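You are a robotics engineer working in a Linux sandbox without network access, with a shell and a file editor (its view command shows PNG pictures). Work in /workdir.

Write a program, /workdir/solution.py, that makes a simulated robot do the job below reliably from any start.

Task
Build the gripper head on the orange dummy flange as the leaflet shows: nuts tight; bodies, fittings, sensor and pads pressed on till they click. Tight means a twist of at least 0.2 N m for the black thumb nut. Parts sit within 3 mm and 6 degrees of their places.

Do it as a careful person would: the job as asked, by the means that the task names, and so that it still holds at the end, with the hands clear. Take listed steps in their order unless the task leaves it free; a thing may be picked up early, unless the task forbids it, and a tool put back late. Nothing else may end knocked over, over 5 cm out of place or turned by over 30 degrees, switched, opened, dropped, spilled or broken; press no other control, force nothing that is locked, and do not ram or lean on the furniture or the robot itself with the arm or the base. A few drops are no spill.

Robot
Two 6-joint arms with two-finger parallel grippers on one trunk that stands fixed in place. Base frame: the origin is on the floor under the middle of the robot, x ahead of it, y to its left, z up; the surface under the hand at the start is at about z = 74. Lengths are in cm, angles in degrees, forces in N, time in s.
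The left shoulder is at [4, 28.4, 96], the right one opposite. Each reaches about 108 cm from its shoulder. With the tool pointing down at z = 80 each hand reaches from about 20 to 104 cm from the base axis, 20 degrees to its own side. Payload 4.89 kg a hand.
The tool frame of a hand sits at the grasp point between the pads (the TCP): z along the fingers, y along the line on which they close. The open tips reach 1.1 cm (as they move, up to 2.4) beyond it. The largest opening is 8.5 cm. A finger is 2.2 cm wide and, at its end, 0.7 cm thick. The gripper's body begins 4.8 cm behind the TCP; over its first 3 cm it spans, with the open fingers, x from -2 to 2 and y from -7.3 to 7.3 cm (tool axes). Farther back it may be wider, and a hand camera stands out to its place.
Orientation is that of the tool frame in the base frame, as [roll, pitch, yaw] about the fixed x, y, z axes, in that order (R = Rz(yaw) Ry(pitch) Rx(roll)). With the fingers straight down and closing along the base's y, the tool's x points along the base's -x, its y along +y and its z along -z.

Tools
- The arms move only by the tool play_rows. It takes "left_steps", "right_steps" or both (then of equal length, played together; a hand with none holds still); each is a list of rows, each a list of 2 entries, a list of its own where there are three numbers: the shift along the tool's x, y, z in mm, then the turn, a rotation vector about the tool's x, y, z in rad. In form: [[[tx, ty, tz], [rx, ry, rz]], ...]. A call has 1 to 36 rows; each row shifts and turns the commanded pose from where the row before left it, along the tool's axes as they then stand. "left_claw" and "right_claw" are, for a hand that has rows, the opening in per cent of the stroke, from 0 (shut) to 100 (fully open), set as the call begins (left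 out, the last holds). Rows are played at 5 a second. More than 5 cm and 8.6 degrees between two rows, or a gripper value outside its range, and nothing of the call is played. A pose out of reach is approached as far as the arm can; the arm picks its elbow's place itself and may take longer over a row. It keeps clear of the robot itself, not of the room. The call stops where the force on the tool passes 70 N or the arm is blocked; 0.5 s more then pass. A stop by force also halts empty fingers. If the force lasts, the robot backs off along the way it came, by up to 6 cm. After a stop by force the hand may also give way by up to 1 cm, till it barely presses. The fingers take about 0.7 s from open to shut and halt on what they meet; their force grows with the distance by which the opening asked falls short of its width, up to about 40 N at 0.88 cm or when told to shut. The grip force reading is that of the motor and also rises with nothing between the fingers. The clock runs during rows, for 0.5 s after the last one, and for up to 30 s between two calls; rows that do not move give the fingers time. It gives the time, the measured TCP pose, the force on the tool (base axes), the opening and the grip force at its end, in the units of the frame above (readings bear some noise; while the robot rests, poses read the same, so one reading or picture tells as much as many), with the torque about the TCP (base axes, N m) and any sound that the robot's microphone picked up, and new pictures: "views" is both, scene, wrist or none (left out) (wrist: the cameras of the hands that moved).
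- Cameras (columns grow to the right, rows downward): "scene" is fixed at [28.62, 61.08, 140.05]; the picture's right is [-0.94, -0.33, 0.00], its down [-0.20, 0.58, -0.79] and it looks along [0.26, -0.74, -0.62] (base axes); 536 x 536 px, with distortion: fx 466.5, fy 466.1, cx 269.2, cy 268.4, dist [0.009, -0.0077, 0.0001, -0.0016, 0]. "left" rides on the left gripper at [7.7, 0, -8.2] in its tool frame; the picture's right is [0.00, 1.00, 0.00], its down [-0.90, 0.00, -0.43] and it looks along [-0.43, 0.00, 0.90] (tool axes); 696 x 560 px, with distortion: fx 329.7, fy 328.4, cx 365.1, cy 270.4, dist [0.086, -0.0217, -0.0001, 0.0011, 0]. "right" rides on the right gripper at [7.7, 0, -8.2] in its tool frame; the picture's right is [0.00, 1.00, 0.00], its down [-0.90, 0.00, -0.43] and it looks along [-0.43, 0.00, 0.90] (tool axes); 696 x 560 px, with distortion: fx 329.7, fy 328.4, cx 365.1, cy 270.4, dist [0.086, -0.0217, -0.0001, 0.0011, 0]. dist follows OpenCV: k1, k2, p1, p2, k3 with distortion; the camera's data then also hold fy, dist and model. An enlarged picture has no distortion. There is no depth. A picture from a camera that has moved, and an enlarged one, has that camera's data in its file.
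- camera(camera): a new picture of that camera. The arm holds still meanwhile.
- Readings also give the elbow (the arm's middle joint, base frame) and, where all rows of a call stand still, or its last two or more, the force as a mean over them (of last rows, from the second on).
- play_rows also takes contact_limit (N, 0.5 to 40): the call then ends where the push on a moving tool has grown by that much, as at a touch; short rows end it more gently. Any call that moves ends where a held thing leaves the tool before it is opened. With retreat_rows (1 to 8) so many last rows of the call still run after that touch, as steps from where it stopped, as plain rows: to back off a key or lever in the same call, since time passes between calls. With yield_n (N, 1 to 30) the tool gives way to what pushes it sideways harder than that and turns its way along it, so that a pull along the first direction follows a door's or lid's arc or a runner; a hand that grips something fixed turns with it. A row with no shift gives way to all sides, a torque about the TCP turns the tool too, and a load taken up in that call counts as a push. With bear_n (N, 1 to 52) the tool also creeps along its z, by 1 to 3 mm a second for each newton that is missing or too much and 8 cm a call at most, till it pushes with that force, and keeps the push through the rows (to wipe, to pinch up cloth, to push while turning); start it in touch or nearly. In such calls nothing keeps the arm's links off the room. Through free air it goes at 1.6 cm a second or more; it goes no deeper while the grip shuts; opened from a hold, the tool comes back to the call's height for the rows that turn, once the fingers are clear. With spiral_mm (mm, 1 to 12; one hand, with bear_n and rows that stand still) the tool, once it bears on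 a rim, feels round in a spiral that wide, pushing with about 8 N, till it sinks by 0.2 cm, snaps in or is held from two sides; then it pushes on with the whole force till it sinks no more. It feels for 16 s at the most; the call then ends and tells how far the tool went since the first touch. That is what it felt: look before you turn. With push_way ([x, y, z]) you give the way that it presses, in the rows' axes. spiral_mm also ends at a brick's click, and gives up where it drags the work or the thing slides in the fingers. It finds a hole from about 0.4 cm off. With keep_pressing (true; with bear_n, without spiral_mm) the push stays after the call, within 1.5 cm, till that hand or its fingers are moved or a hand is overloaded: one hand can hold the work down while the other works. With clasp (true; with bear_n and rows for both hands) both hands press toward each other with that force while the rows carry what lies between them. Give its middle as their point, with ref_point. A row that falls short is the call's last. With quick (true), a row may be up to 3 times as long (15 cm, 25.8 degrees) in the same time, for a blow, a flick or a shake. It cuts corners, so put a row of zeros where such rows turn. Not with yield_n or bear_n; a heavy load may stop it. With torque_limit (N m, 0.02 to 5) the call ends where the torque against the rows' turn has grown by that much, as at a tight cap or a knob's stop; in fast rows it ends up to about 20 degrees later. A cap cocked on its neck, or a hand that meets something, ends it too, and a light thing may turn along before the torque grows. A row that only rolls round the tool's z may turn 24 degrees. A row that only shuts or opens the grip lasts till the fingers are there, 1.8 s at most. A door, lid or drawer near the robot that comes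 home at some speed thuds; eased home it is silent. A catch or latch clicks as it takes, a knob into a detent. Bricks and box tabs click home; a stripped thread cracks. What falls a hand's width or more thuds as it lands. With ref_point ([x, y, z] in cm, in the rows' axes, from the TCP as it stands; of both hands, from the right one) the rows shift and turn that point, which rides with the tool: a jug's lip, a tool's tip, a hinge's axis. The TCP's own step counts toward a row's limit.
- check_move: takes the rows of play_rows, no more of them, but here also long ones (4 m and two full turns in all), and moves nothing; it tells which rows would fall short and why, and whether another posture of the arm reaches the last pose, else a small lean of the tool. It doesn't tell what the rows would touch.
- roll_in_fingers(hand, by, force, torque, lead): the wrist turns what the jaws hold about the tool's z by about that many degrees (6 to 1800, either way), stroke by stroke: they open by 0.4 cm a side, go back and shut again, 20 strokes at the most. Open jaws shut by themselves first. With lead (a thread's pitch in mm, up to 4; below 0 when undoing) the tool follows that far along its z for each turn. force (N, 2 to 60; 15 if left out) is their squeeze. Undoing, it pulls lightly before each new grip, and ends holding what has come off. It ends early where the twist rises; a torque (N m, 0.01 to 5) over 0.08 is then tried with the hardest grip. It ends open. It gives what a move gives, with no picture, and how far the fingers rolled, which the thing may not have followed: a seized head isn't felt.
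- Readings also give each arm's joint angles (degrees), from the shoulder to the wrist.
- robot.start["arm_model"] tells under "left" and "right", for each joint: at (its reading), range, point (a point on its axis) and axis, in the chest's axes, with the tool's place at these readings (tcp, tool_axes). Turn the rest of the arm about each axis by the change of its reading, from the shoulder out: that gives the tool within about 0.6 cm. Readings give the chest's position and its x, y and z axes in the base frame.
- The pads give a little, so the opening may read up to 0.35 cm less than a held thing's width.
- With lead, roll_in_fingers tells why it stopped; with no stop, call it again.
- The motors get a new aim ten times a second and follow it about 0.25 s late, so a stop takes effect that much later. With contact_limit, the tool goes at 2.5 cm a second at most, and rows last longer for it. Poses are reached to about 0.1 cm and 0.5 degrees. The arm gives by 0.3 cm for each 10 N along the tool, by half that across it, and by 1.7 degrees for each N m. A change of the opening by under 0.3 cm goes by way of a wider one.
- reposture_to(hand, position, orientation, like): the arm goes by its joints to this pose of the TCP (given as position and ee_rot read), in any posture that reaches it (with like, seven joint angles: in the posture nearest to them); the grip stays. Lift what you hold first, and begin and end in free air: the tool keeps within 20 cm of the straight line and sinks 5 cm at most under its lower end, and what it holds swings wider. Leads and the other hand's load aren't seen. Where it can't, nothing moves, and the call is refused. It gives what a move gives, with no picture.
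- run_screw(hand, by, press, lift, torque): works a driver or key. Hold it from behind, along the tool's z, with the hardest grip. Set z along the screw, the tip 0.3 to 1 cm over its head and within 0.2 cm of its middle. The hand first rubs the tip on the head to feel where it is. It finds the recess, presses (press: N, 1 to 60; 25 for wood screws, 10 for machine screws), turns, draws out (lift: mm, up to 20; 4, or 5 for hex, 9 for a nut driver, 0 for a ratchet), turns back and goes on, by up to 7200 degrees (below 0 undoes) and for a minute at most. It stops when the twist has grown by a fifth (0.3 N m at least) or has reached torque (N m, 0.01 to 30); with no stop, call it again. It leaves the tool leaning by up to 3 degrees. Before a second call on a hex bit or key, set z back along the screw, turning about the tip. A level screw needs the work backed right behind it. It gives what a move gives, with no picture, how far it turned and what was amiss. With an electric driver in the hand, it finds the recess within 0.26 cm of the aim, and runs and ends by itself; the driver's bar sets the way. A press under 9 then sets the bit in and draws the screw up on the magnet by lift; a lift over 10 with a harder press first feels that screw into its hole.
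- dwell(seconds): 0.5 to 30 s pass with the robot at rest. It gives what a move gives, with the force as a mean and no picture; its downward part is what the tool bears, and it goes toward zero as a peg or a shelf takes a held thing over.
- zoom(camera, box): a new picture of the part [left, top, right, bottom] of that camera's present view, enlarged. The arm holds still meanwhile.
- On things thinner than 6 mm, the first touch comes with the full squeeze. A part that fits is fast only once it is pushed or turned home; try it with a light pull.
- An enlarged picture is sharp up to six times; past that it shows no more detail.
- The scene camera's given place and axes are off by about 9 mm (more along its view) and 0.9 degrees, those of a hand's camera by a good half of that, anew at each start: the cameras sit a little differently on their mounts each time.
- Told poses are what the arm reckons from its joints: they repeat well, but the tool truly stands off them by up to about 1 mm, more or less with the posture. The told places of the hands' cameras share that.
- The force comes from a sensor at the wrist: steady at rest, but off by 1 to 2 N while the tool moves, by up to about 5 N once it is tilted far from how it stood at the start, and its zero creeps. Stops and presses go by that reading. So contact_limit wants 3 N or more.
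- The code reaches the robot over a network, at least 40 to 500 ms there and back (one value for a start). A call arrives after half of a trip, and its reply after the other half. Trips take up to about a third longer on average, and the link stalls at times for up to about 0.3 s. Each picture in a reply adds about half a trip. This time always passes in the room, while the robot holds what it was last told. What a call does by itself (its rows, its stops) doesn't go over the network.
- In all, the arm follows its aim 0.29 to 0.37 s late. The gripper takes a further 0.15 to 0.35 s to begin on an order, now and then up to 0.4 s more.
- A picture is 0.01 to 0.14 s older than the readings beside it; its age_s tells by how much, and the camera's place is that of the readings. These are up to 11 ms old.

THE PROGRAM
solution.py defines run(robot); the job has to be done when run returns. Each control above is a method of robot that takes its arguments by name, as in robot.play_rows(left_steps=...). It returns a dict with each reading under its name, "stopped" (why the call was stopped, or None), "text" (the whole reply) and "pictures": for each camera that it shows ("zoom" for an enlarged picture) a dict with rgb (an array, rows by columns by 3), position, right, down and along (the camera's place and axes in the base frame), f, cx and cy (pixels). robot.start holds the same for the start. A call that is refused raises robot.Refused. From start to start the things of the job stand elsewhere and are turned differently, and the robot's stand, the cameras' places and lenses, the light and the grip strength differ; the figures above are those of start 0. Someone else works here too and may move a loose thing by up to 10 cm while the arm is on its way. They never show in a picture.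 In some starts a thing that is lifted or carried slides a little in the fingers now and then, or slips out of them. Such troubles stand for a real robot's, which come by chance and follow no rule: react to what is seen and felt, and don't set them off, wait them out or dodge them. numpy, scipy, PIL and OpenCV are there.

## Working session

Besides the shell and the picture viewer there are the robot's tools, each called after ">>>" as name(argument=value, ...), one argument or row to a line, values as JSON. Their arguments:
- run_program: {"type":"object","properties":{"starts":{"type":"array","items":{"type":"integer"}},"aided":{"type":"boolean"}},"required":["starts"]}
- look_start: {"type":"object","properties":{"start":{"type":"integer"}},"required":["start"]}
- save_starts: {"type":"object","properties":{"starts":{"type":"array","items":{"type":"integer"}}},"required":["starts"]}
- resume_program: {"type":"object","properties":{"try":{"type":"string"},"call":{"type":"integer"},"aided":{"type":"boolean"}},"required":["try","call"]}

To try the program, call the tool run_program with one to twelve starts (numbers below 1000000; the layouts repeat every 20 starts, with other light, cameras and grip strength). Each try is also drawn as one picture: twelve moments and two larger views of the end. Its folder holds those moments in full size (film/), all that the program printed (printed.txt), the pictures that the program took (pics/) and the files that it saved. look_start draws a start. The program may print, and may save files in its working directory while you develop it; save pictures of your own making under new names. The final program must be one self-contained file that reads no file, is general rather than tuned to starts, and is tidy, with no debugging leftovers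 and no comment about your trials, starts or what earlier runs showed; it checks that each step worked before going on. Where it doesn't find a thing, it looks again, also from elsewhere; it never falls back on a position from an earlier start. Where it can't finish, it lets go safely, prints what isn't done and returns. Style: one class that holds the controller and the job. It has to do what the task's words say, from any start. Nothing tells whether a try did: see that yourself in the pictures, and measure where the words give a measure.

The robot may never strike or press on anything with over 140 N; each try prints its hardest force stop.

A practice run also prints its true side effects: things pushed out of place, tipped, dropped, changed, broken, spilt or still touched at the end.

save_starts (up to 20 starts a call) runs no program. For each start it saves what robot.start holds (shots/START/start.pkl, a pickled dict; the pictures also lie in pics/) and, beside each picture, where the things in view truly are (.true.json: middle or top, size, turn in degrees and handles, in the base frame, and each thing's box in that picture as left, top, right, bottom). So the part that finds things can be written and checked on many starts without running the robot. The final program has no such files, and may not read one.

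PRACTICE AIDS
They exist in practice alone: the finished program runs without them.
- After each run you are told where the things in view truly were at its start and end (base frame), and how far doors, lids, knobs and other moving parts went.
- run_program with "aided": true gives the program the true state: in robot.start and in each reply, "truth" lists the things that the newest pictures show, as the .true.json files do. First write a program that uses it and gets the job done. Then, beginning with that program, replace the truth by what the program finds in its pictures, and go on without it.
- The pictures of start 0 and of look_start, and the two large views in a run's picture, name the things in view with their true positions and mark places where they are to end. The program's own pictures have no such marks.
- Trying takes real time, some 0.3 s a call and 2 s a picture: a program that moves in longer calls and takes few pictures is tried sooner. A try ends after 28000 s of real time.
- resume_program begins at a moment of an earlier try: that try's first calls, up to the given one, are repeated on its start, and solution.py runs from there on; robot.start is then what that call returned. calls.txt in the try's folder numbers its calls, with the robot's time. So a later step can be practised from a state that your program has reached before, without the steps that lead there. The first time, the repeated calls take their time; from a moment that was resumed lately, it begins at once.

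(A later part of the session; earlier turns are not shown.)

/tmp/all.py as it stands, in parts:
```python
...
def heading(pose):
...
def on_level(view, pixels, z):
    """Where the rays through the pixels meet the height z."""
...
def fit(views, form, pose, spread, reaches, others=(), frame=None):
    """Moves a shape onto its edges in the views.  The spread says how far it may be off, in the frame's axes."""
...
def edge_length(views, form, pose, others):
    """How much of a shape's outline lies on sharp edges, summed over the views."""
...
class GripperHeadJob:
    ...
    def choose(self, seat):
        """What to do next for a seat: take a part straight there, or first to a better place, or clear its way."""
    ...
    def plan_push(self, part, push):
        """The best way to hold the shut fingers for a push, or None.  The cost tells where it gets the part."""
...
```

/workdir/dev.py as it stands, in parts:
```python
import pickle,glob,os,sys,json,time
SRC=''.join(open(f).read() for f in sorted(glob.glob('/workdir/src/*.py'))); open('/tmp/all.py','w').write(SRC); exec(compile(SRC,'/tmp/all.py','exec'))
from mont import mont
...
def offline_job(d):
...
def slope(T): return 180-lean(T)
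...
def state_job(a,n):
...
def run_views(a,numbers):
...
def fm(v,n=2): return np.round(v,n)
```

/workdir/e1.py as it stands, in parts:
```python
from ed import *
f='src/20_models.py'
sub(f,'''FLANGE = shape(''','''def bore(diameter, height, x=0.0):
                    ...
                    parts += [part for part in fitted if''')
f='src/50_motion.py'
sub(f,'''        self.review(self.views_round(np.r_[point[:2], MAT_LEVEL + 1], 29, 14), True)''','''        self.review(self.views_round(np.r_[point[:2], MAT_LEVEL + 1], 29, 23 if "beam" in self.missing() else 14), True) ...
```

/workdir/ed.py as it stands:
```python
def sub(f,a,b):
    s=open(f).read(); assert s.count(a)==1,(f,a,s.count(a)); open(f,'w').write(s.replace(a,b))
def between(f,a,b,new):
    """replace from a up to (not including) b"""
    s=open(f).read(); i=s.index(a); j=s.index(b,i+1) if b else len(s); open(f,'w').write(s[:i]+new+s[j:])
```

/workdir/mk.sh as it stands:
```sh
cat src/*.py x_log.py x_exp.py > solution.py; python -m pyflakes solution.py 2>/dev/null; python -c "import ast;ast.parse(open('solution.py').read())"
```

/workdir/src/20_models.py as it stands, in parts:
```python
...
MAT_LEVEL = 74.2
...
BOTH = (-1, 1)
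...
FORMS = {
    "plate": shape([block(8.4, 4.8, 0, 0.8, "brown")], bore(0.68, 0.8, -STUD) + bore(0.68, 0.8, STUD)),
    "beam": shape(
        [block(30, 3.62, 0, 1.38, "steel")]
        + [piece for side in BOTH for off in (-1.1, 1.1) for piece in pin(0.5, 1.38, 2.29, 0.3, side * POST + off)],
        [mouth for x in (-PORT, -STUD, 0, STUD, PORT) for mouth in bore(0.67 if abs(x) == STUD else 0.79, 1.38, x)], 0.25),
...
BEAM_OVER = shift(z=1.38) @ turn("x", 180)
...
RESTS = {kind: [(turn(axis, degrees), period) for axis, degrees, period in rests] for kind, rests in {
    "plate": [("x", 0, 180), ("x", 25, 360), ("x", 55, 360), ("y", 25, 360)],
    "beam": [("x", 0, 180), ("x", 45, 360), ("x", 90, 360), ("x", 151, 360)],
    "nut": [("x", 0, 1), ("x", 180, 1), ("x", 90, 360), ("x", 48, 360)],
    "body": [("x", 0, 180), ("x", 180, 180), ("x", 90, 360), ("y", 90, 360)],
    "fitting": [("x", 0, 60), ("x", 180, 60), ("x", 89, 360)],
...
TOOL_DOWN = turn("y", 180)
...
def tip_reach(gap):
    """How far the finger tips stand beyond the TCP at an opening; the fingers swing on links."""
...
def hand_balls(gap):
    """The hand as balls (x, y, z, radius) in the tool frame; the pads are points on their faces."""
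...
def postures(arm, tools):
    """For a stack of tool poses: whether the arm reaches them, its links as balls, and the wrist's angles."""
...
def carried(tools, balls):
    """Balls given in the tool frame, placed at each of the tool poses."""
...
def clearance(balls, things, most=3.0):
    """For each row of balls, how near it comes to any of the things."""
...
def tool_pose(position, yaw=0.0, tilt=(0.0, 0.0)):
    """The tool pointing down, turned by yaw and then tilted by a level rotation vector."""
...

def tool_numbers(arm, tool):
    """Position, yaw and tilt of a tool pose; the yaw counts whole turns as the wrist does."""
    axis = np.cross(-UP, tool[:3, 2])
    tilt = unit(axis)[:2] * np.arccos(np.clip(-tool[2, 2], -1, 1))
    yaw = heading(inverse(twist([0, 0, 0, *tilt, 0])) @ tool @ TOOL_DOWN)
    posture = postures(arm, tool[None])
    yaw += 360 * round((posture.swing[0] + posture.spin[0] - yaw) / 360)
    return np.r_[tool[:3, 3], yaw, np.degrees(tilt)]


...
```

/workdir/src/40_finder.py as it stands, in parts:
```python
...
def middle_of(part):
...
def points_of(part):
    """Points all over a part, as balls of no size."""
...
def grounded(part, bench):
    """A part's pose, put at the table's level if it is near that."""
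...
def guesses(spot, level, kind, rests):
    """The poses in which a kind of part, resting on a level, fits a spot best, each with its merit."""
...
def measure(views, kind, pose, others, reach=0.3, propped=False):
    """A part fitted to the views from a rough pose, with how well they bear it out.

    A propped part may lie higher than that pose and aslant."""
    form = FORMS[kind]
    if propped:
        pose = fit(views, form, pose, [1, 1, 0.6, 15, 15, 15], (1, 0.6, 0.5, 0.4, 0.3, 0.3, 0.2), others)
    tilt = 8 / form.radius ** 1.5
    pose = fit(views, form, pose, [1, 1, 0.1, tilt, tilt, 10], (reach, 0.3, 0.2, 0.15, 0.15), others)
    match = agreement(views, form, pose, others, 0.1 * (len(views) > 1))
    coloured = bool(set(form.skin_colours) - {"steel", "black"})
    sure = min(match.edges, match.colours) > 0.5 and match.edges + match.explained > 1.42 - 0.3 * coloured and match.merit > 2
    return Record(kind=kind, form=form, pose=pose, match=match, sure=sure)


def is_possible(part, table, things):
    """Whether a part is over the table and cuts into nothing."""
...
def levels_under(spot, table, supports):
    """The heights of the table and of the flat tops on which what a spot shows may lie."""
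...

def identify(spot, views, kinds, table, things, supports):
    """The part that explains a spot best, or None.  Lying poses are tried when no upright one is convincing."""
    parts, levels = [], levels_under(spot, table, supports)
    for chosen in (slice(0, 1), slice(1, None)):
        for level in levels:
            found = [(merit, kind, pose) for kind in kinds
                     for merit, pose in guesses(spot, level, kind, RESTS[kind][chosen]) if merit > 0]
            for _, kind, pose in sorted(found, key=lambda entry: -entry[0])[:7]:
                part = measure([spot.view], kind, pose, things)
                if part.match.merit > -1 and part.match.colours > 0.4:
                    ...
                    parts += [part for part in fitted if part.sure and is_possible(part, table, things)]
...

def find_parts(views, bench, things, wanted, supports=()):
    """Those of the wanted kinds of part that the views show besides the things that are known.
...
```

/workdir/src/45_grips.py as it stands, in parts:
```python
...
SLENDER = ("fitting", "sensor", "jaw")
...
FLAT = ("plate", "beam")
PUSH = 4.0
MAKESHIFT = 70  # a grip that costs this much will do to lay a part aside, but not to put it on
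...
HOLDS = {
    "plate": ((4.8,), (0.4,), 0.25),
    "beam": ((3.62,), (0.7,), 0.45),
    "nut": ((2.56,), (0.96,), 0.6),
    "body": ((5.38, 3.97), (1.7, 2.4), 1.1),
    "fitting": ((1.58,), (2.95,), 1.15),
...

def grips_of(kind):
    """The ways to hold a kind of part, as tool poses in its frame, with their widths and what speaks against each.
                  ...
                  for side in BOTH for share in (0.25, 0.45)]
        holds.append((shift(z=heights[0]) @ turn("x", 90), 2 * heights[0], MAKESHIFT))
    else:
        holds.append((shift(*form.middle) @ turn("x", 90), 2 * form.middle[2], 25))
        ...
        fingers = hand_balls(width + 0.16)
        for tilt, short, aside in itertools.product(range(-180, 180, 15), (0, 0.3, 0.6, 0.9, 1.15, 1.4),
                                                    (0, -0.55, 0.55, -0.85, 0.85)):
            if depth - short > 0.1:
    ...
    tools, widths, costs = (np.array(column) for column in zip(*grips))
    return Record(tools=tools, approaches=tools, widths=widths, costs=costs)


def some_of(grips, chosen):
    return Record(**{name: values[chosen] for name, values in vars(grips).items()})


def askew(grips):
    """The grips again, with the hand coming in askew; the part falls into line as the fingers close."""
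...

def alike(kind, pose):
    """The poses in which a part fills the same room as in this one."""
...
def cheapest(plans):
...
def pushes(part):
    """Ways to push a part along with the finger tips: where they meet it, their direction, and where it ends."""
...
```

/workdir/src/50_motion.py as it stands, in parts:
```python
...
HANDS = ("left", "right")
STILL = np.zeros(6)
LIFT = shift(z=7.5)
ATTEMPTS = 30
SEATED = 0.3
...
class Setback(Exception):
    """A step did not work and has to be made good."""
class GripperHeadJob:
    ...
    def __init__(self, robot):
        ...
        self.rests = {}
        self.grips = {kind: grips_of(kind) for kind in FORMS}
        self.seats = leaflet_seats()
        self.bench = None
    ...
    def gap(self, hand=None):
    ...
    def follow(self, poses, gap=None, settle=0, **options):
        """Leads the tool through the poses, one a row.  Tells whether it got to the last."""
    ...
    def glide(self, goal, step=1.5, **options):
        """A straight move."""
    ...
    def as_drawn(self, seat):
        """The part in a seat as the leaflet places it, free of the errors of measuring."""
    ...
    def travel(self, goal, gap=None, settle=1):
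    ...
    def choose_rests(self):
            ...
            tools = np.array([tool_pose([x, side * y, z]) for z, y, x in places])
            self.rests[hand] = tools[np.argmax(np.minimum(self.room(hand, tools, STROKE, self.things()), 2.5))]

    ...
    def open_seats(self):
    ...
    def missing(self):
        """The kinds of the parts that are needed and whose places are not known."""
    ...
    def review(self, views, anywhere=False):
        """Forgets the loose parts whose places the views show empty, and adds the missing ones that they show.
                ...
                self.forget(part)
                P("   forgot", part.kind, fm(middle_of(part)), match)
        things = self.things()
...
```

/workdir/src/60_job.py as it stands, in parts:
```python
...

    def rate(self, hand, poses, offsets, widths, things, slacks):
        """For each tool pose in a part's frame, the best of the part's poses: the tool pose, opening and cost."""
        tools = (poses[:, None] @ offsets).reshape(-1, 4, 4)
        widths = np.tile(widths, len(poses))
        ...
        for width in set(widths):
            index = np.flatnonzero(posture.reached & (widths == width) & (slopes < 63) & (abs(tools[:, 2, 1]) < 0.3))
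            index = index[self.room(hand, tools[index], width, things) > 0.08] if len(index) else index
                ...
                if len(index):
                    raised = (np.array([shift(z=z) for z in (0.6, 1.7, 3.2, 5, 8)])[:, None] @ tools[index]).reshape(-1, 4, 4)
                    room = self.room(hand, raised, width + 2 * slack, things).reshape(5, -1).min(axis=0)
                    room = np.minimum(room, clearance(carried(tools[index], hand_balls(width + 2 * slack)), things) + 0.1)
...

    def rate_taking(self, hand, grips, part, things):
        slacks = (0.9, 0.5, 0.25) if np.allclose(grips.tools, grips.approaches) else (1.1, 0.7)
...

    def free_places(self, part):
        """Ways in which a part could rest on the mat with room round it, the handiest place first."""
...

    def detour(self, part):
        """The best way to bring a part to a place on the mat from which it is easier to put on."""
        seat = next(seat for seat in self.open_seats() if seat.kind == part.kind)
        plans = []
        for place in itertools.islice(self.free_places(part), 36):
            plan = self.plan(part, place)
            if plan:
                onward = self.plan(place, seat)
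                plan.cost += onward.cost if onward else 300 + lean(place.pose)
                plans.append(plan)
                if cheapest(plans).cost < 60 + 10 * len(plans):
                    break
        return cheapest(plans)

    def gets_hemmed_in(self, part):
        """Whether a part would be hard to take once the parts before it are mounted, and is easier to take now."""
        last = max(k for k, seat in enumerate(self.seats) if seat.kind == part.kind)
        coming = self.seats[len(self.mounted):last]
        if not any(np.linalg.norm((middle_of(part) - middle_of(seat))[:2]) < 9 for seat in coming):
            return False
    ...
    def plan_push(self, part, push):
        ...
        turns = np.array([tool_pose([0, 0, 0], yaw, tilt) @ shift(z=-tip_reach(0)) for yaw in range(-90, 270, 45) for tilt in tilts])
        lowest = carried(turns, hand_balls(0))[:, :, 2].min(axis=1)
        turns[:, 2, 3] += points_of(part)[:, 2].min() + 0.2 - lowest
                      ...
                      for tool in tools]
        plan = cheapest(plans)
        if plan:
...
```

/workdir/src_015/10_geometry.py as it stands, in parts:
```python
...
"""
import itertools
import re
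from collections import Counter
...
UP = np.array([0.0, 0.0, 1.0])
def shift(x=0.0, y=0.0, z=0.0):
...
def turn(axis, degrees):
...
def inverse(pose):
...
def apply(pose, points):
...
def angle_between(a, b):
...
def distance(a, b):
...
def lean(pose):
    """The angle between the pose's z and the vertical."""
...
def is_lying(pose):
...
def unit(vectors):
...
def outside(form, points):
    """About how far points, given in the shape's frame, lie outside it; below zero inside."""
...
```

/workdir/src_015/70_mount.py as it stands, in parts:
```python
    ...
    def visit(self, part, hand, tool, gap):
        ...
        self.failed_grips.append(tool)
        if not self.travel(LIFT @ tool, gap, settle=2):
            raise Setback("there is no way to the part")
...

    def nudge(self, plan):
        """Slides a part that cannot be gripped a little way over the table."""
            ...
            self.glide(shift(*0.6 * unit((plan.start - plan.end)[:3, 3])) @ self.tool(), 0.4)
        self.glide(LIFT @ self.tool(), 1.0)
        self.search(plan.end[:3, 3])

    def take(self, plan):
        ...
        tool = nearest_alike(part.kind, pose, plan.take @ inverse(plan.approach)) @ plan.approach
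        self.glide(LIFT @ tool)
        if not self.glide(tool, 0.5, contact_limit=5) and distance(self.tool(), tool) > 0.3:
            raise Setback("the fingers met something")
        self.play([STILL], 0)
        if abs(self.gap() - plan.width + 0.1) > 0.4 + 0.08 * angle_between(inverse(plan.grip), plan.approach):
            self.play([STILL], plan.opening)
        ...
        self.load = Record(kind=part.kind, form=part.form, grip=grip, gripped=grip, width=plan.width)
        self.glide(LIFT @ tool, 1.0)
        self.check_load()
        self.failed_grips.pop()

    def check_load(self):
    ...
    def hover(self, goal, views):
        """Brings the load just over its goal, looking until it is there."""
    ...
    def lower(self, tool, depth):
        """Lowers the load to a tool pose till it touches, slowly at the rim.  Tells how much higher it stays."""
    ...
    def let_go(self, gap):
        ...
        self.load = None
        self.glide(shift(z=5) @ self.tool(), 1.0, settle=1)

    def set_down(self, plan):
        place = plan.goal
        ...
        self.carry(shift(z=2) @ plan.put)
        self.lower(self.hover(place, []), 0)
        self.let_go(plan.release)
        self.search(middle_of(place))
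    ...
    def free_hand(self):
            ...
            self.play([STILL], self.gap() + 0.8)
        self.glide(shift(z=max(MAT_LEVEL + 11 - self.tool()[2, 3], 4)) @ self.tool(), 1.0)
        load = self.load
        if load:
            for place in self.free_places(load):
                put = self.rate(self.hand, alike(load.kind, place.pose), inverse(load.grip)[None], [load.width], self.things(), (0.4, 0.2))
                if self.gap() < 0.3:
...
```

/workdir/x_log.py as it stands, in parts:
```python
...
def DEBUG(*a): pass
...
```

```bash
cd /workdir; cat o1.txt o2.txt; cat > e2.py <<'E'
from ed import *
f='src/20_models.py'
sub(f,'''def tool_numbers(''','''def drawn_back(tools, length):
    """Tool poses moved back along their fingers."""
    return tools @ shift(z=-length)


def raised(tools, length):
    """Tool poses moved up as steeply as they can go along their finger pads."""
    moved = tools.copy()
    moved[..., :3, 3] += length * unit(UP - tools[..., :3, 1] * tools[..., 2:3, 1])
    return moved


def tool_numbers(''')
f='src/45_grips.py'
sub(f,'''        holds.append((shift(z=heights[0]) @ turn("x", 90), 2 * heights[0], MAKESHIFT))
''','''        holds += [(shift(0, side * (widths[0] / 2 - 1), heights[0]) @ turn("x", 90), 2 * heights[0], MAKESHIFT)
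                  for side in BOTH]
''')
sub(f,"def grips_of(kind):","def grips_of(kind, asides=(0, -0.55, 0.55, -0.85, 0.85)):")
sub(f,'''(0, 0.3, 0.6, 0.9, 1.15, 1.4),
                                                    (0, -0.55, 0.55, -0.85, 0.85)):''','''(0, 0.3, 0.6, 0.9, 1.15, 1.4), asides):''')
sub(f,"Record(tools=tools, approaches=tools, widths=widths, costs=costs)","Record(tools=tools, widths=widths, approaches=tools, spans=widths, costs=costs)")
between(f,"def askew(","def alike(",'''def joined(some):
    return Record(**{name: np.concatenate([getattr(grips, name) for grips in some]) for name in vars(some[0])})


@functools.lru_cache(maxsize=None)
def askew_grips(kind):
    """Makeshift grips for which the hand comes in askew, so that the fingers have to span more than the width."""
    grips, rows = grips_of(kind, (0,)), []
    plain = np.flatnonzero(grips.costs % 1 == 0)
    for k, roll, yaw, deeper in itertools.product(plain, (0, -14, 14, -28, 28), (0, -20, 20), (-0.6, -0.3, 0, 0.5, 1)):
        tool, width = grips.tools[k], grips.widths[k]
        tips = tool @ shift(z=tip_reach(width)) @ turn("x", roll) @ turn("z", yaw) @ shift(z=deeper)
        x, y, z = apply(inverse(tips), FORMS[kind].cloud).T
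        met, held = (y[(np.abs(x) < 1.2) & (z < depth)] for depth in (0.05, -0.35))
        if (roll or yaw) and len(held) and max(np.ptp(met) - 0.3, 0.85 * width) < np.ptp(held) < 7:
            span = np.ceil(4 * np.ptp(met)) / 4
            cost = MAKESHIFT + grips.costs[k] % MAKESHIFT + abs(roll) + abs(yaw) + 20 * (1 - deeper)
            approach = tips @ shift(0, (met.min() + met.max()) / 2, -tip_reach(span))
            rows.append((tool @ shift(z=deeper), width, approach, span, cost))
    return table_of(rows)


''')
between(f,"def grips_of(","def some_of(",'''def holds_of(kind):
    """The places at which a kind of part can be held, as frames in it, with their widths and what speaks against each.

    A part that lies badly may also be held end to end or, if it is flat, off its middle or by an edge."""
    form, (widths, heights, _) = FORMS[kind], HOLDS[kind]
    holds = [(shift(z=height) @ turn("z", 90 * quarter), width, 8 * rank + 3 * (kind == "jaw") * quarter)
             for quarter, width in enumerate(widths) for rank, height in enumerate(heights)]
    if kind not in FLAT:
        return holds + [(shift(*form.middle) @ turn("x", 90), 2 * form.middle[2], 25)]
    for side in BOTH:
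        holds += [(shift(side * share * form.radius, 0, heights[0]), widths[0], MAKESHIFT + 60 * share)
                  for share in (0.25, 0.45)]
        holds.append((shift(0, side * (widths[0] / 2 - 1), heights[0]) @ turn("x", 90), 2 * heights[0], MAKESHIFT))
    return holds


def grip_table(rows):
    """Grips as columns: the tool's pose in the part's frame and the width when it holds the part, the same two
    as it comes in, and the cost."""
    return Record(**dict(zip(("tools", "widths", "approaches", "spans", "costs"), map(np.array, zip(*rows)))))


@functools.lru_cache(maxsize=None)
def grips_of(kind):
    """The ways to hold a kind of part with the finger pads flat on it."""
    depth, rows = HOLDS[kind][2], []
    for frame, width, cost in holds_of(kind):
        fingers = hand_balls(width + 0.16)
        for tilt, short, aside in itertools.product(range(-180, 180, 15), (0, 0.3, 0.6, 0.9, 1.15, 1.4),
                                                    (0, -0.55, 0.55, -0.85, 0.85)):
            if depth - short > 0.1:
                tool = frame @ TOOL_DOWN @ turn("y", tilt) @ shift(aside, 0, depth - short - tip_reach(width))
                balls = carried(tool[None], fingers)[0]
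                if (outside(FORMS[kind], balls[:, :3]) > balls[:, 3]).all():
                    rows.append((tool, width, tool, width, cost + 12 * short + 26 * aside ** 2))
    return grip_table(rows)


@functools.lru_cache(maxsize=None)
def askew_grips(kind):
    """Makeshift grips for which the hand comes in askew, so that the fingers have to span more than the width."""
    rows = []
    for (frame, width, cost), tilt, roll, yaw, deeper in itertools.product(
            holds_of(kind), range(-180, 180, 30), (0, -14, 14, -28, 28), (0, -20, 20), (-0.6, -0.3, 0, 0.5, 1)):
        square = frame @ TOOL_DOWN @ turn("y", tilt) @ shift(z=HOLDS[kind][2])
        tips = square @ turn("x", roll) @ turn("z", yaw) @ shift(z=deeper)
        x, y, z = apply(inverse(tips), FORMS[kind].cloud).T
        met, held, far = (y[(np.abs(x) < half) & (z < depth)] for half, depth in ((1.2, 0.05), (1.2, -0.35), (4, -4.5)))
        if (roll or yaw) and len(held) and not len(far) and max(np.ptp(met) - 0.3, 0.85 * width) < np.ptp(held) < 7:
            span = np.ceil(4 * np.ptp(met)) / 4
            rows.append((square @ shift(z=deeper - tip_reach(width)), width,
                         tips @ shift(0, (met.min() + met.max()) / 2, -tip_reach(span)), span,
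                         MAKESHIFT + cost % MAKESHIFT + abs(roll) + abs(yaw) + 30 * (1 - deeper)))
    return grip_table(rows)


''')
s=open(f).read(); i=s.rindex('@functools.lru_cache'); j=s.index('def alike('); open(f,'w').write(s[:i]+s[j:])
sub(f,'''def joined(some):
    return Record(**{name: np.concatenate([getattr(grips, name) for grips in some]) for name in vars(some[0])})
''','''def joined(tables):
    return Record(**{name: np.concatenate([getattr(table, name) for table in tables]) for name in vars(tables[0])})


def grips_under(kind, cost):
    return some_of(grips_of(kind), grips_of(kind).costs < cost)
''')
sub(f,'''def some_of(grips, chosen):
    return Record(**{name: values[chosen] for name, values in vars(grips).items()})''','''def some_of(table, chosen):
    return Record(**{name: values[chosen] for name, values in vars(table).items()})''')
sub('src/10_geometry.py',"import itertools\n","import functools\nimport itertools\n")
f='src/50_motion.py'
sub(f,"        self.grips = {kind: grips_of(kind) for kind in FORMS}\n","")
sub(f,"LIFT = shift(z=7.5)\n","APPROACH = 7.5\n")
f='src/60_job.py'
sub(f,'''    def rate(self, hand, poses, offsets, widths, things, slacks):
        """For each tool pose in a part's frame, the best of the part's poses: the tool pose, opening and cost."""
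''','''    def rate(self, hand, poses, offsets, widths, things, slacks=(0.4, 0.2), away=raised):
        """For each tool pose in a part's frame, the best of the part's poses: the tool pose, opening and cost.

        The fingers, opened by one of the slacks, must be free to move away."""
''')
sub(f,"(abs(tools[:, 2, 1]) < 0.3)","(abs(tools[:, 2, 1]) < 0.72)")
sub(f,'''                    raised = (np.array([shift(z=z) for z in (0.6, 1.7, 3.2, 5, 8)])[:, None] @ tools[index]).reshape(-1, 4, 4)
                    room = self.room(hand, raised,''','''                    path = np.concatenate([away(tools[index], length) for length in (0.6, 1.7, 3.2, 5, APPROACH)])
                    room = self.room(hand, path,''')
between(f,"    def rate_taking(","    def free_places(",'''    def ways_to_take(self, part, grips, things):
        """The grips by which either hand can take a part up from among the things, the best first."""
        tables = []
        for hand in self.flanges:
            take = self.rate(hand, alike(part.kind, part.pose), grips.approaches, grips.spans, things,
                             (0.9, 0.5, 0.25), drawn_back)
            tables.append(Record(**vars(grips), takes=take.tools, openings=take.openings, hands=np.full(len(take.tools), hand)))
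            tables[-1].costs = grips.costs + take.costs + 4 * (hand != self.hand)
        ways = joined(tables)
        return some_of(ways, np.argsort(ways.costs)[:np.isfinite(ways.costs).sum()])

    def taking_cost(self, part, things):
        """How much speaks against the best way to take a part up from among the things."""
        return min(self.ways_to_take(part, grips_under(part.kind, 20), things).costs, default=np.inf)

    def plan_with(self, ways, part, goal):
        """Of the ways to take a part, the best one by which it can be put down in the goal's pose, or None."""
        things = self.things(part, *self.mounted) + [self.as_drawn(seat) for seat in self.mounted]
        drops = (0,) if goal.host or part.kind in SLENDER and not is_lying(goal.pose) else (0, 0.25, 0.6, 1.1)
        pose = self.as_drawn(goal).pose if goal.host else goal.pose
        poses = np.concatenate([shift(z=drop) @ alike(part.kind, pose) for drop in drops])
        best = None
        for first, hand in itertools.product(range(0, len(ways.costs), 60), self.flanges):
            some = some_of(ways, first + np.flatnonzero(ways.hands[first:first + 60] == hand))
            if len(some.costs) and (not best or best.cost > some.costs[0] + 8):
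                put = self.rate(hand, poses, some.tools, some.widths, things)
                costs = some.costs + 1.5 * put.costs
                k = costs.argmin()
                best = cheapest([best, Record(
                    part=part, goal=goal, hand=hand, cost=costs[k], grip=inverse(some.tools[k]), width=some.widths[k],
                    approach=some.approaches[k], span=some.spans[k], take=some.takes[k], opening=some.openings[k],
                    put=put.tools[k], release=put.openings[k])])
        return best

    def plan(self, part, seat, *left_out):
        """The best way to bring a part to a seat, or None."""
        for limit in (11, 22, MAKESHIFT):
            ways = self.ways_to_take(part, grips_under(part.kind, limit), self.things(part, *left_out))
            plan = self.plan_with(ways, part, seat)
            if plan and plan.cost < limit + 16:
                break
        return plan

''')
between(f,"    def detour(","    def gets_hemmed_in(",'''    def detour(self, part):
        """The best way to bring a part to a place on the mat from which it is easier to put on."""
        seat, things = next(seat for seat in self.open_seats() if seat.kind == part.kind), self.things(part)
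        ways, plans = self.ways_to_take(part, grips_of(part.kind), things), []
        if min(ways.costs, default=np.inf) > 60 or part.kind == "beam" and lean(part.pose) > 100:
            more = self.ways_to_take(part, askew_grips(part.kind), things)
            ways = joined([ways] + [some_of(more, np.flatnonzero(more.widths == width)[:30]) for width in set(more.widths)])
        for place in itertools.islice(self.free_places(part), 60 if len(ways.costs) else 0):
            is_new = distance(place.pose, part.pose) > 5 or lean(inverse(place.pose) @ part.pose) > 40
            plan = self.plan_with(ways, part, place) if is_new else None
            if plan and (not plans or plan.cost < cheapest(plans).cost):
                onward = self.plan(place, seat, part)
                plan.cost += onward.cost if onward else 300 + 3 * lean(place.pose)
                plans.append(plan)
                if cheapest(plans).cost < ways.costs[0] + 45 + 10 * len(plans):
                    break
        return cheapest(plans)

''')
between(f,"        lowest = carried(turns","        plan = cheapest(plans)",'''        heights = points_of(part)[:, 2]
        turns[:, 2, 3] += heights.min() - carried(turns, hand_balls(0))[:, :, 2].min(axis=1)
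        for hand, back, over in itertools.product(self.flanges, (1.8, 2.8), (0.2, 1.05)[:1 + (np.ptp(heights) > 1.3)]):
            stops = [shift(*(push.point + along * push.way)[:2], over) for along in (-back, PUSH / 2 - 1, PUSH - 1)]
            tools = turns[postures(self.arms[hand], stops[0] @ turns).reached]
            for stop, length in ((0, 0), (1, 0), (2, 0), (0, 3), (0, APPROACH), (2, 3), (2, APPROACH)):
                if len(tools):
                    tools = tools[self.room(hand, drawn_back(stops[stop] @ tools, length), 0, things + [part] * (stop == 0)) > 0.15]
            plans += [Record(part=part, hand=hand, start=stops[0] @ tool, end=stops[-1] @ tool,
                             cost=0.4 * (180 - lean(tool)) - back + 10 * over) for tool in tools]
''')
f='src/70_mount.py'
sub(f,"self.travel(LIFT @ tool, gap, settle=2)","self.travel(drawn_back(tool, APPROACH), gap, settle=2)")
sub(f,'''        self.glide(LIFT @ self.tool(), 1.0)
        self.search''','''        self.lift(APPROACH)
        self.search''')
sub(f,'''    def nudge(''','''    def lift(self, length):
        """Takes the hand up or, where there is more room that way, back along its fingers."""
        paths = [np.array([away(self.tool(), stop) for stop in np.linspace(1, length, int(length))]) for away in (raised, drawn_back)]
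        rooms = [min(*self.room(self.hand, path, self.gap(), self.things(), self.load), 0.3) for path in paths]
        return self.follow(paths[np.argmax(rooms)], contact_limit=20)

    def nudge(''')
sub(f,"        self.glide(LIFT @ tool)\n","        self.glide(drawn_back(tool, APPROACH))\n")
sub(f,"if abs(self.gap() - plan.width + 0.1) > 0.4 + 0.08 * angle_between(inverse(plan.grip), plan.approach):","if not min(plan.width, plan.span) - 0.5 < self.gap() < max(plan.width, plan.span) + 0.3:")
sub(f,'''        self.glide(LIFT @ tool, 1.0)
        self.check_load()
''','''        lifted = self.lift(APPROACH)
        self.check_load()
        if not lifted and distance(self.tool(), tool) < 4:
            self.glide(tool, 0.5, contact_limit=5)
            self.let_go(plan.opening)
            raise Setback("the part is caught")
''')
sub(f,'''        self.glide(shift(z=5) @ self.tool(), 1.0, settle=1)

    def set_down''','''        self.lift(5)

    def set_down''')
sub(f,"return self.follow(paths[np.argmax(rooms)], contact_limit=20)","return self.follow(paths[np.argmax(rooms)], settle=1, contact_limit=20)")
sub(f,"        self.lower(self.hover(place, []), 0)\n","        self.lower(self.hover(place, []) if plan.span == plan.width and place.kind not in FLAT else plan.put, 0)\n")
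sub(f,"        self.glide(shift(z=max(MAT_LEVEL + 11 - self.tool()[2, 3], 4)) @ self.tool(), 1.0)\n","        self.lift(max(MAT_LEVEL + 11 - self.tool()[2, 3], 4))\n")
sub(f,"self.things(), (0.4, 0.2))","self.things())")
E
```

```text
016_100 54 ['plate'] stage 1 / 1 ['plate 0/0 err 0.1 e0.85']   5s
016_100 73 ['beam'] stage 1 / 1 ['beam 0/0 err 0.1 e0.94']   15s
   forgot sensor [53.35 -8.   77.26] namespace(edges=np.float64(0.09189212557710634), explained=np.float64(0.2713577528957853), length=np.float64(54.7943617577308), colours=np.float32(0.0), merit=np.float64(-31.89823177862242))
   forgot nut [55.07  3.64 74.94] namespace(edges=np.float64(0.11496700676888837), explained=np.float64(0.15736040609137056), length=np.float64(13.311397605946034), colours=np.float32(1.0), merit=np.float64(-8.924108424838408))
   forgot jaw [ 54.7  -18.29  76.47] namespace(edges=np.float64(0.10351427794975096), explained=np.float64(0.41272647809499596), length=np.float64(67.19301207889563), colours=np.float32(0.9982851), merit=np.float64(-33.722899750682494))
   forgot pad [ 51.98 -24.59  75.29] namespace(edges=np.float64(0.33417681041785724), explained=np.float64(0.5212592998390739), length=np.float64(46.988399642065495), colours=np.float32(0.6664224), merit=np.float64(-14.016283023731871))
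016_100 91 ['beam'] stage 2 / 7 ['beam 157/157 err 0.2 e0.96', 'jaw 96/96 err 0.1 e0.78', 'pad 0/0 err 0.1 e0.89', 'nut 20/24 err 0.0 e0.60', 'sensor 92 e0.65']   126s
016_101 53 ['plate'] stage 1 / 1 ['plate 0/180 err 0.1 e0.92']   3s
016_101 78 ['plate'] stage 4 / 7 ['plate 49/131 err 0.0 e0.89']   20s
016_104 54 ['plate'] stage 1 / 1 ['plate 0/180 err 0.1 e0.96']   3s
016_104 72 ['plate'] stage 1 / 1 ['plate 25/155 err 0.1 e0.87']   6s
016_105 52 ['plate'] stage 1 / 1 ['plate 0/0 err 0.1 e0.91']   3s
016_105 70 ['plate'] stage 1 / 1 ['plate 0/0 err 0.1 e0.95']   3s
   forgot fitting [65.1  -6.66 76.08] namespace(edges=np.float64(0.09439241063100126), explained=np.float64(0.6350657003049535), length=np.float64(50.07910745524921), colours=np.float32(0.0), merit=np.float64(-20.305293951845254))
   forgot pad [ 66.36 -18.09  75.29] namespace(edges=np.float64(0.13470324278293858), explained=np.float64(0.4335370488607515), length=np.float64(41.89649777077494), colours=np.float32(0.0), merit=np.float64(-19.747967657861025))
016_105 103 ['beam'] stage 7 / 7 ['fitting 88/88 err 0.2 e0.78', 'beam 6/6 err 0.1 e0.98'] MISSING ['pad'] 126s
016_105 181 ['beam', 'pad'] stage 2 / 2 ['beam 0/0 err 0.2 e0.93', 'pad 0/0 err 0.2 e0.90']   21s
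016_105 225 ['beam'] stage 1 / 1 ['beam 0/0 err 0.1 e0.93']   15s
016_106 54 ['plate'] stage 1 / 1 ['plate 15/15 err 0.1 e0.91']   3s
016_106 72 ['plate'] stage 1 / 1 ['plate 0/0 err 0.1 e0.93']   3s
016_106 124 ['beam'] stage 1 / 1 ['beam 0/0 err 0.1 e0.95']   11s
   forgot fitting [ 54.35 -21.38  76.08] namespace(edges=np.float64(0.14728918376392663), explained=np.float64(0.3366902099542164), length=np.float64(50.49594036264651), colours=np.float32(0.0), merit=np.float64(-32.38523427020044))
016_106 161 ['beam'] stage 7 / 7 ['fitting 89/89 err 0.1 e0.52'] MISSING ['beam'] 214s
016_107 53 ['plate'] stage 1 / 1 ['plate 10/170 err 0.1 e0.92']   8s
   forgot pad [ 54.65 -35.12  75.29] namespace(edges=np.float64(0.07068562343964027), explained=np.float64(0.04241457524994505), length=np.float64(33.4845283764245), colours=np.float32(1.0), merit=np.float64(-15.982972558776755))
016_107 78 ['plate'] stage 2 / 2 ['plate 16/163 err 0.1 e0.94'] MISSING ['pad'] 12s
   forgot fitting [ 68.83 -34.34  76.08] namespace(edges=np.float64(0.11317557265753769), explained=np.float64(0.6075028901742807), length=np.float64(21.638584159818222), colours=np.float32(0.0), merit=np.float64(-9.121166181863405))
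   forgot fitting [ 66.72 -34.59  74.64] namespace(edges=np.float64(0.37989391650056287), explained=np.float64(0.5948199797439422), length=np.float64(106.71099396726788), colours=np.float32(0.6865663), merit=np.float64(-17.78567625530163))
016_107 174 ['beam'] stage 2 / 2 ['fitting 91/90 err 0.1 e0.68', 'beam 152/151 err 0.0 e0.99']   78s
   forgot nut [65.9  -6.02 74.94] namespace(edges=np.float64(0.37696170625940423), explained=np.float64(0.4030281981709735), length=np.float64(36.98815444011643), colours=np.float32(1.0), merit=np.float64(-17.096486680724496))
   forgot fitting [ 66.76 -34.17  74.98] namespace(edges=np.float64(0.1275964024734308), explained=np.float64(0.9523809523809523), length=np.float64(19.240515834966182), colours=np.float32(0.0), merit=np.float64(-5.635313792315238))
016_107 223 ['beam'] stage 2 / 2 ['beam 179/179 err 0.2 e0.99', 'fitting 95/88 err 0.1 e0.63', 'nut 0/1 err 0.1 e0.70']   41s
   forgot nut [65.93 -5.96 74.94] namespace(edges=np.float64(0.05733979024591541), explained=np.float64(0.04527620103594531), length=np.float64(19.64545578082592), colours=np.float32(1.0), merit=np.float64(-19.56344925240428))
016_107 286 ['beam'] stage 2 / 2 ['beam 179/179 err 0.3 e0.99'] MISSING ['nut'] 51s
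   forgot nut [65.5  -5.98 74.94] namespace(edges=np.float64(0.05079660923863479), explained=np.float64(0.08397067524489236), length=np.float64(16.74840607419765), colours=np.float32(0.9923816), merit=np.float64(-16.79747881676418))
016_107 324 ['beam'] stage 1 / 1 ['beam 179/179 err 0.2 e1.00', 'nut 0/1 err 0.1 e0.72']   35s
   forgot nut [64.64 -6.05 74.94] namespace(edges=np.float64(0.10415040271837675), explained=np.float64(0.8207866191404926), length=np.float64(12.933909823218519), colours=np.float32(1.0), merit=np.float64(-4.223218464413063))
016_107 338 ['beam'] stage 7 / 7 ['beam 177/177 err 0.2 e1.00'] MISSING ['nut'] 50s
016_107 410 ['beam', 'nut'] stage 2 / 2 ['nut 0/0 err 0.0 e0.81', 'beam 9/9 err 0.1 e0.96']   189s
016_108 52 ['plate'] stage 1 / 1 ['plate 1/0 err 0.1 e0.95']   3s
016_108 71 ['plate'] stage 1 / 2 ['plate 20/20 err 0.0 e0.94']   9s
   forgot sensor [ 53.61 -35.05  77.26] namespace(edges=np.float64(0.08444983178059405), explained=np.float64(0.0), length=np.float64(28.9743889331666), colours=np.float32(0.0), merit=np.float64(-13.263753330907587))
016_108 148 ['beam'] stage 2 / 7 ['beam 178/179 err 0.1 e0.98', 'sensor 94 e0.88']   60s
016_108 228 ['beam', 'sensor'] stage 5 / 7 ['beam 180/180 err 0.0 e0.98', 'sensor 92 e0.66']   150s
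```

```bash
cd /workdir; while [ ! -f /tmp/bash_jobs.1000/0d3e8458ea09/rc ]; do sleep 5; done; tail -5 o2.txt | grep -v forgot; python e2.py; sed -i 's/P("   forgot", part.kind, fm(middle_of(part)), match)/P("   forgot", part.kind, fm(middle_of(part)), round(match.edges, 2))/' src/50_motion.py; sh mk.sh; cat > t_dbg.py <<'E'
from dev import *
import dev
# t_dbg.py run state kind firstview lastview
job=state_job(sys.argv[1],int(sys.argv[2])); V=run_views(sys.argv[1],list(range(int(sys.argv[4]),int(sys.argv[5])+1))); print(job.missing())
m0=dev.measure
def m(views,kind,pose,others,reach=.3,propped=False):
    p=m0(views,kind,pose,others,reach,propped)
    if kind==sys.argv[3] and p.match.edges>.4: print('   ',len(views),int(propped),'from',apply(pose,p.form.middle).round(1),round(lean(pose)),'->',middle_of(p).round(1),round(heading(p.pose)),round(lean(p.pose)),' '.join(f'{k[:2]} {x:.2f}' for k,x in vars(p.match).items()),p.sure,p.sure and round(clearance(points_of(p),others),2))
    return p
dev.measure=m
dev.DEBUG=lambda s,p: s is not None and (p or s.length>5) and print('spot',s.view.number,round(s.length),on_level(s.view,s.pixels.mean(0),75.5).round(),p and p.kind)
t=time.time(); job.review(V,True); print(time.time()-t)
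E
OMP_NUM_THREADS=1 python t_dbg.py 016_106 161 beam 52 54 | head -20
```

```text
016_113 53 ['plate'] stage 1 / 1 ['plate 0/0 err 0.0 e0.95']   3s
016_113 71 ['plate'] stage 1 / 1 ['plate 0/0 err 0.0 e0.93']   4s
016_113 122 ['beam'] stage 1 / 7 ['beam 151/151 err 0.1 e0.99', 'jaw 96/96 err 0.1 e0.87', 'pad 0/0 err 0.1 e0.86']   14s
['beam']
   forgot fitting [ 54.35 -21.38  76.08] 0.26
    1 0 from [ 56.2 -13.7  75.3] 0 -> [ 56.2 -14.   75.8] 90 0 ed 0.64 ex 0.34 le 87.31 co 1.00 me -51.60 False False
    1 0 from [ 56.2 -13.3  76.2] 0 -> [ 56.2 -13.5  76.3] 90 0 ed 0.66 ex 0.32 le 87.51 co 1.00 me -55.63 False False
    1 0 from [ 56.1 -13.8  75.3] 151 -> [ 56.  -13.8  74.9] -90 151 ed 0.74 ex 0.50 le 77.94 co 1.00 me -10.89 False False
    1 0 from [ 56.3 -13.6  75.3] 151 -> [ 56.4 -13.5  75.1] 90 151 ed 0.56 ex 0.29 le 104.59 co 1.00 me -67.08 False False
    1 0 from [ 56.5 -11.5  76.3] 45 -> [ 56.6 -11.4  76.6] 90 45 ed 0.49 ex 0.37 le 122.89 co 1.00 me -57.02 False False
    1 0 from [ 56.  -13.1  76.3] 45 -> [ 56.  -12.9  76.2] -90 45 ed 0.49 ex 0.34 le 118.35 co 1.00 me -56.44 False False
    1 0 from [ 53.3 -13.5  76. ] 90 -> [ 53.4 -13.5  76. ] -90 90 ed 0.49 ex 0.38 le 62.01 co 1.00 me -34.40 False False
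    1 0 from [ 56.1 -11.5  76.2] 151 -> [ 56.1 -11.3  75.8] -90 151 ed 0.59 ex 0.59 le 108.68 co 1.00 me -4.51 False False
    1 0 from [ 57.1 -12.5  76.2] 151 -> [ 57.  -12.2  76.1] 90 151 ed 0.56 ex 0.48 le 103.79 co 0.74 me -25.62 False False
    1 0 from [ 56.6 -11.2  77.2] 45 -> [ 56.6 -11.3  77.1] 90 45 ed 0.50 ex 0.37 le 123.07 co 1.00 me -56.23 False False
    1 0 from [ 55.9 -12.4  77.2] 45 -> [ 55.9 -12.4  77.7] -90 45 ed 0.46 ex 0.35 le 120.79 co 1.00 me -64.44 False False
    1 0 from [ 53.5 -13.1  76.9] 90 -> [ 53.5 -13.1  76.9] -90 90 ed 0.46 ex 0.36 le 61.57 co 1.00 me -37.35 False False
spot 54 54 [[55. -3. 76.]] None
    1 0 from [ 56.2 -14.1  75.3] 0 -> [ 56.2 -14.1  75.8] 90 0 ed 0.62 ex 0.36 le 87.28 co 1.00 me -49.13 False False
    1 0 from [ 56.3 -13.5  76.2] 0 -> [ 56.2 -13.7  76.3] 90 0 ed 0.68 ex 0.33 le 87.48 co 1.00 me -52.73 False False
    1 0 from [ 56.1 -14.   75.3] 151 -> [ 56.  -14.2  75.4] -90 151 ed 0.76 ex 0.66 le 106.58 co 1.00 me 22.46 False False
    3 0 from [ 56.  -14.2  75.4] 151 -> [ 56.  -14.3  75.2] -90 151 ed 0.63 ex 0.52 le 285.58 co 0.97 me -37.83 False False
    3 1 from [ 56.  -14.2  75.4] 151 -> [ 55.9 -14.2  75.1] -90 148 ed 0.74 ex 0.50 le 284.91 co 1.00 me -33.62 False False
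```

```bash
cd /workdir; cat > e1.py <<'E'
from ed import *
f='src/40_finder.py'
sub(f,'''    tilt = 8 / form.radius ** 1.5
''','''    if propped and kind == "beam":
        pose = max((pose @ shift(x) for x in np.arange(-6, 6.1, 0.3)), key=lambda tried: edge_length(views, form, tried, others))
        pose = fit(views, form, pose, [1, 1, 0.6, 15, 15, 15], (0.5, 0.4, 0.3, 0.2), others)
    tilt = 8 / form.radius ** 1.5
''')
between(f,"def identify(","def find_parts(",'''def candidates(spot, views, kinds, rests, level, things, propped):
    """The parts that could be what a spot shows, fitted to all the views from the best guesses."""
    found = [(merit, kind, pose) for kind in kinds for merit, pose in guesses(spot, level, kind, RESTS[kind][rests])]
    for merit, kind, pose in sorted(found, key=lambda entry: -entry[0])[:7]:
        rough = measure([spot.view], kind, pose, things) if merit > 0 else None
        if rough and rough.match.colours > 0.4 and (rough.match.merit > -1 or kind in FLAT and rough.match.edges > 0.45):
            for aslant in {False, propped}:
                part = measure(views, kind, rough.pose, things, propped=aslant)
                DEBUG(None, [part])
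                if kind == "beam" and part.sure:
                    part = max(part, measure(views, kind, part.pose @ BEAM_OVER, things), key=lambda one: one.match.merit)
                yield part


def identify(spot, views, kinds, table, things, supports):
    """The part that explains a spot best, or None.  Lying poses are tried when no upright one is convincing."""
    best = None
    for rests, level in itertools.product((slice(0, 1), slice(1, None)), sorted(levels_under(spot, table, supports))):
        for part in candidates(spot, views, kinds, rests, level, things, bool(supports)):
            if part.sure and is_possible(part, table, things) and (not best or part.match.merit > best.match.merit):
                best = part
        if best and best.match.explained > 0.88 and (not supports or best.kind in FLAT and best.match.edges > 0.88):
            break
    return best


''')
E
python e1.py; export OMP_NUM_THREADS=1; python t_refind.py 016_106 016_100 | grep -v forgot > o1.txt & python t_plan.py 20 22 23 25 26 27 28 29 30 31 33 34 35 38 2>&1 | sed -E 's/\|[a-z]{2} [lr]([0-9]|[12][0-9])(\/[0-9,]+)?(\||$)/|/g; s/\|[a-z]{2} [lr]([0-9]|[12][0-9])(\/[0-9,]+)?(\||$)/|/g; s/\|[a-z]{2} [lr]([0-9]|[12][0-9])(\/[0-9,]+)?(\||$)/|/g; s/\|[a-z]{2} [lr]([0-9]|[12][0-9])(\/[0-9,]+)?(\||$)/|/g' > o2.txt; wait; cat o1.txt o2.txt
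```

```text
016_100 54 ['plate'] stage 1 / 1 ['plate 0/0 err 0.1 e0.85']   5s
016_100 73 ['beam'] stage 1 / 1 ['beam 0/0 err 0.1 e0.94']   3s
016_100 91 ['beam'] stage 2 / 7 ['beam 157/157 err 0.2 e0.96', 'jaw 96/96 err 0.1 e0.78', 'pad 0/0 err 0.1 e0.89', 'nut 20/24 err 0.0 e0.60', 'sensor 92 e0.65']   63s
016_106 54 ['plate'] stage 1 / 1 ['plate 15/15 err 0.1 e0.91']   3s
016_106 72 ['plate'] stage 1 / 1 ['plate 0/0 err 0.1 e0.93']   1s
016_106 124 ['beam'] stage 1 / 1 ['beam 0/0 err 0.1 e0.95']   2s
016_106 161 ['beam'] stage 2 / 7 ['beam 40/40 err 0.1 e0.88', 'fitting 89/89 err 0.1 e0.52']   113s
20 [ 62. -12.] 54 pl r22|bo r31|pa r34/15,15
22 [ 47. -12.] 25 pl r21|ja r30/15,15|pa l40/15,15|pa r55/30,30
23 [ 67. -12.] 27 pl NONE|fi r39/30,30|pa r59/15,15
25 [ 72. -12.] 53 pl l21|ja r43/30,30|pa r47/15,15|pa r40/15,15|pa r67/30,30
26 [ 62. -12.] 53 pl r23|pa r32/15,15
27 [ 72. -17.] 26 pl l22|pa r31/15,15|pa r49/15,15
28 [ 62. -22.] 33 pl l20|fi r96 DET0|pa r31/15,15
29 [ 72. -12.] 36 pl l22|nu r46/30,30|ja NONE|pa r52/30,30|pa r60/15,15
30 [ 77. -12.] 25 pl r22|se r143/16,17 DET92|se r75/61,30|pa r86/15,15
31 [ 87. -12.] 24 ja r39/15,15 DET0|pl r55/15,15|fi r35/30,30|ja r41/30,30|ja NONE|pa r40/15,15|pa r62/15,15
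33 [ 67. -12.] 31 pl l21|se r28/15,15 DET0|fi r85/31,60|ja r41/30,30|pa r46/15,15|pa r51/30,30
34 [ 47. -12.] 25 pl r22|ja l35/15,15|pa r34/15,15|pa r46/15,15
35 [ 62. -12.] 37 pl r21|be r35|pa r32/15,15|pa r40/15,15
38 [ 77. -17.] 18 pl r22|pa r38/15,15|pa r55/30,30
```

```bash
cd /workdir; sed -i "s#glob.glob('/workdir/src/\*.py')#glob.glob('/workdir/'+os.environ.get('SRC','src')+'/*.py')#" dev.py; export OMP_NUM_THREADS=1; (ulimit -v 2500000; SRC=src_015 python t_plan.py 29 31 28 33 2>&1 | cut -c1-250) > o1.txt & cat > t_b.py <<'E'
from dev import *
for a,kind,upto in ((29,'jaw',12),(31,'jaw',12),(30,'sensor',8)):
    d=glob.glob(f'runs/00[67]_start{a}')[0]; job=offline_job(d)
    for p in job.loose: p.pose=grounded(p,job.bench)
    for seat in job.seats: seat.pose=job.bench@seat.place
    job.mounted=job.seats[:upto]; job.loose=[p for p in job.loose if p.kind in (kind,'pad','jaw')]
    part=max([p for p in job.loose if p.kind==kind],key=lambda p:job.taking_cost(p,job.things(p))); B=inverse(job.bench)
    print(a,kind,'bench',fm(job.bench[:2,3],1),'part in bench',fm(apply(B,middle_of(part))),round(heading(B@part.pose)),round(lean(part.pose)),'leaflet',fm((B@job.leaflet.pose)[:3,3]),[(p.kind,fm(apply(B,middle_of(p)),1)) for p in job.loose if p is not part and distance(p.pose,part.pose)<9])
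    for name,g in (('plain',grips_under(kind,30)),('askew',askew_grips(kind))):
      if kind=='sensor' and name=='askew': continue
      for away in (raised,drawn_back):
        for h in HANDS:
            r=job.rate(h,alike(kind,part.pose),g.approaches,g.spans,job.things(part),(.9,.5,.25),away); c=r.costs+g.costs; k=c.argmin()
            if np.isfinite(c[k]): print('  ',name,len(c),away.__name__,h,np.isfinite(c).sum(),round(c[k]),round(g.costs[k]),fm(r.tools[k][:3,2]))
E
python t_b.py; wait; cat o1.txt
```

```text
29 jaw bench [ 72.  -12.1] part in bench [ 19.65 -36.81   2.07] 63 0 leaflet [0.03 0.05 0.24] []
   askew 3292 raised right 1 195 131 [ 0.77 -0.4  -0.5 ]
31 jaw bench [ 87.  -11.9] part in bench [  8.69 -12.91   2.27] 80 0 leaflet [-0.08 -0.05  0.05] []
   plain 780 raised right 17 36 25 [ 0.  0. -1.]
   plain 780 drawn_back right 7 36 25 [ 0.  0. -1.]
   askew 3292 raised right 49 127 115 [ 0.04  0.24 -0.97]
   askew 3292 drawn_back right 51 127 115 [ 0.04  0.24 -0.97]
30 sensor bench [ 76.9 -12. ] part in bench [ -3.21 -19.53   0.75] 12 91 leaflet [0.02 0.05 0.4 ] [('jaw', array([ -9.2, -11.3,   2.3]))]
29 [ 72. -12.] 40 pl l22|be l5|nu l4|nu l28/15,15|bo r4|bo r2|fi r1|fi r1|se r6|ja r7|ja r7|ja r11|ja r70/19,15|pa r10|pa r24|pa r52/30,30|pa r60/15,15
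31 [ 87. -12.] 29 ja r39/15,15 DET0|pl r55/15,15|be r8|nu r4|nu l28/15,15|bo r6|bo l23/15,15|fi r5|fi r35/30,30|se r6|ja r7|ja r8|ja r41/30,30|ja NONE|pa r10|pa r10|pa r40/15,15|pa r62/15,15
28 [ 62. -22.] 37 pl l20|be l19|nu l5|nu r11|bo r1|bo r2|fi r1|fi r25/15,15|se r6|ja r7|ja r7|ja r24/15,15|ja r23|pa r10|pa r26|pa r19|pa r31/15,15
33 [ 67. -12.] 48 pl l21|be l6|nu l4|nu l14|bo r4|bo r0|fi r1|se r25/15,15 DET0|fi r85/31,60|se r6|ja r7|ja r7|ja r20|ja r41/30,30|pa r10|pa r11|pa r46/15,15|pa r51/30,30
```

```bash
cd /workdir; export OMP_NUM_THREADS=1; python - <<'E'
from ed import *
sub('src/45_grips.py',"range(-180, 180, 30), (0, -14, 14, -28, 28), (0, -20, 20), (-0.6, -0.3, 0, 0.5, 1))","range(-180, 180, 15), range(-30, 31, 10), (0, -20, 20), (-0.6, -0.3, 0, 0.5, 1))")
E
cat > t_b.py <<'E'
from dev import *
def sh(seat,pl): return pl and f'{pl.part.kind} {pl.hand} cost {pl.cost:.0f} w {pl.width}/{pl.span} slopes {180 - lean(pl.take):.0f},{180 - lean(pl.put):.0f} grip {fm(inverse(pl.grip)[:3,3],1)}' + (f' DETOUR {fm(middle_of(pl.goal),0)} lean {lean(pl.goal.pose):.0f}' if pl.goal is not seat else '')
job=state_job('014_49',365); part=[p for p in job.loose if p.kind=='jaw'][0]; th=job.things(part); top=middle_of(part)+[0,0,.3]
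for tx in range(-30,31,5):
    row=''
    for ty in range(-60,1,5):
        T=np.array([tool_pose(top,yaw,(tx,ty))@shift(z=-2.4) for yaw in range(0,360,20)])
        r=np.min([job.room('right',drawn_back(T,z),2.5,th) for z in (0,3,7.5)],0); row+=f'{(r>.15).sum():3d}'
    print(f'{tx:4d}',row)
t=time.time(); seat=job.open_seats()[0]; print(sh(seat,job.choose(seat)),time.time()-t)
t=time.time(); pl=cheapest(job.plan_push(part,p) for p in pushes(part)); print(pl and (pl.cost,fm(pl.start[:3,3]),fm(pl.end[:3,3]),slope(pl.start)),time.time()-t)
E
python t_b.py
```

```text
 -30   0  0  4  5  4  4  3  3  0  0  0  0  0
 -25   0  0 12 11  8  8  8  5  4  0  0  0  0
 -20   0  0 15 14 13  9  8  8  8  6  4  0  0
 -15   0  0  0  0  0  0  0 10  8  8  7  4  0
 -10   0  0  0  0  0  0  0  0  0  0  0  0  0
  -5   0  0  0  0  0  0  0  0  0  0  0  0  0
   0   0  0  0  0  0  0  0  0  0  0  0  0  0
   5   0  0  0  0  0  0  0  0  0  0  0  0  0
  10   0  0  0  0  0  0  0  0  0  0  0  0  0
  15   0  0  0  0  0  0  0  0  0  0  0  0  0
  20   0  0  0  0  0  0  0  0  0  0  0  0  0
  25   0  0  0  0  0  0  0  0  0  0  0  0  0
  30   0  0  0  0  0  0  0  0  0  0  0  0  0
jaw right cost 107 w 1.6/1.6 slopes 45,45 grip [-0.  -2.   5.2] 0.9476034641265869
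(np.float64(413.4709927391919), array([ 87.67, -49.49,  76.83]), array([ 91.83, -47.09,  76.83]), 40.0) 1.3895280361175537
```

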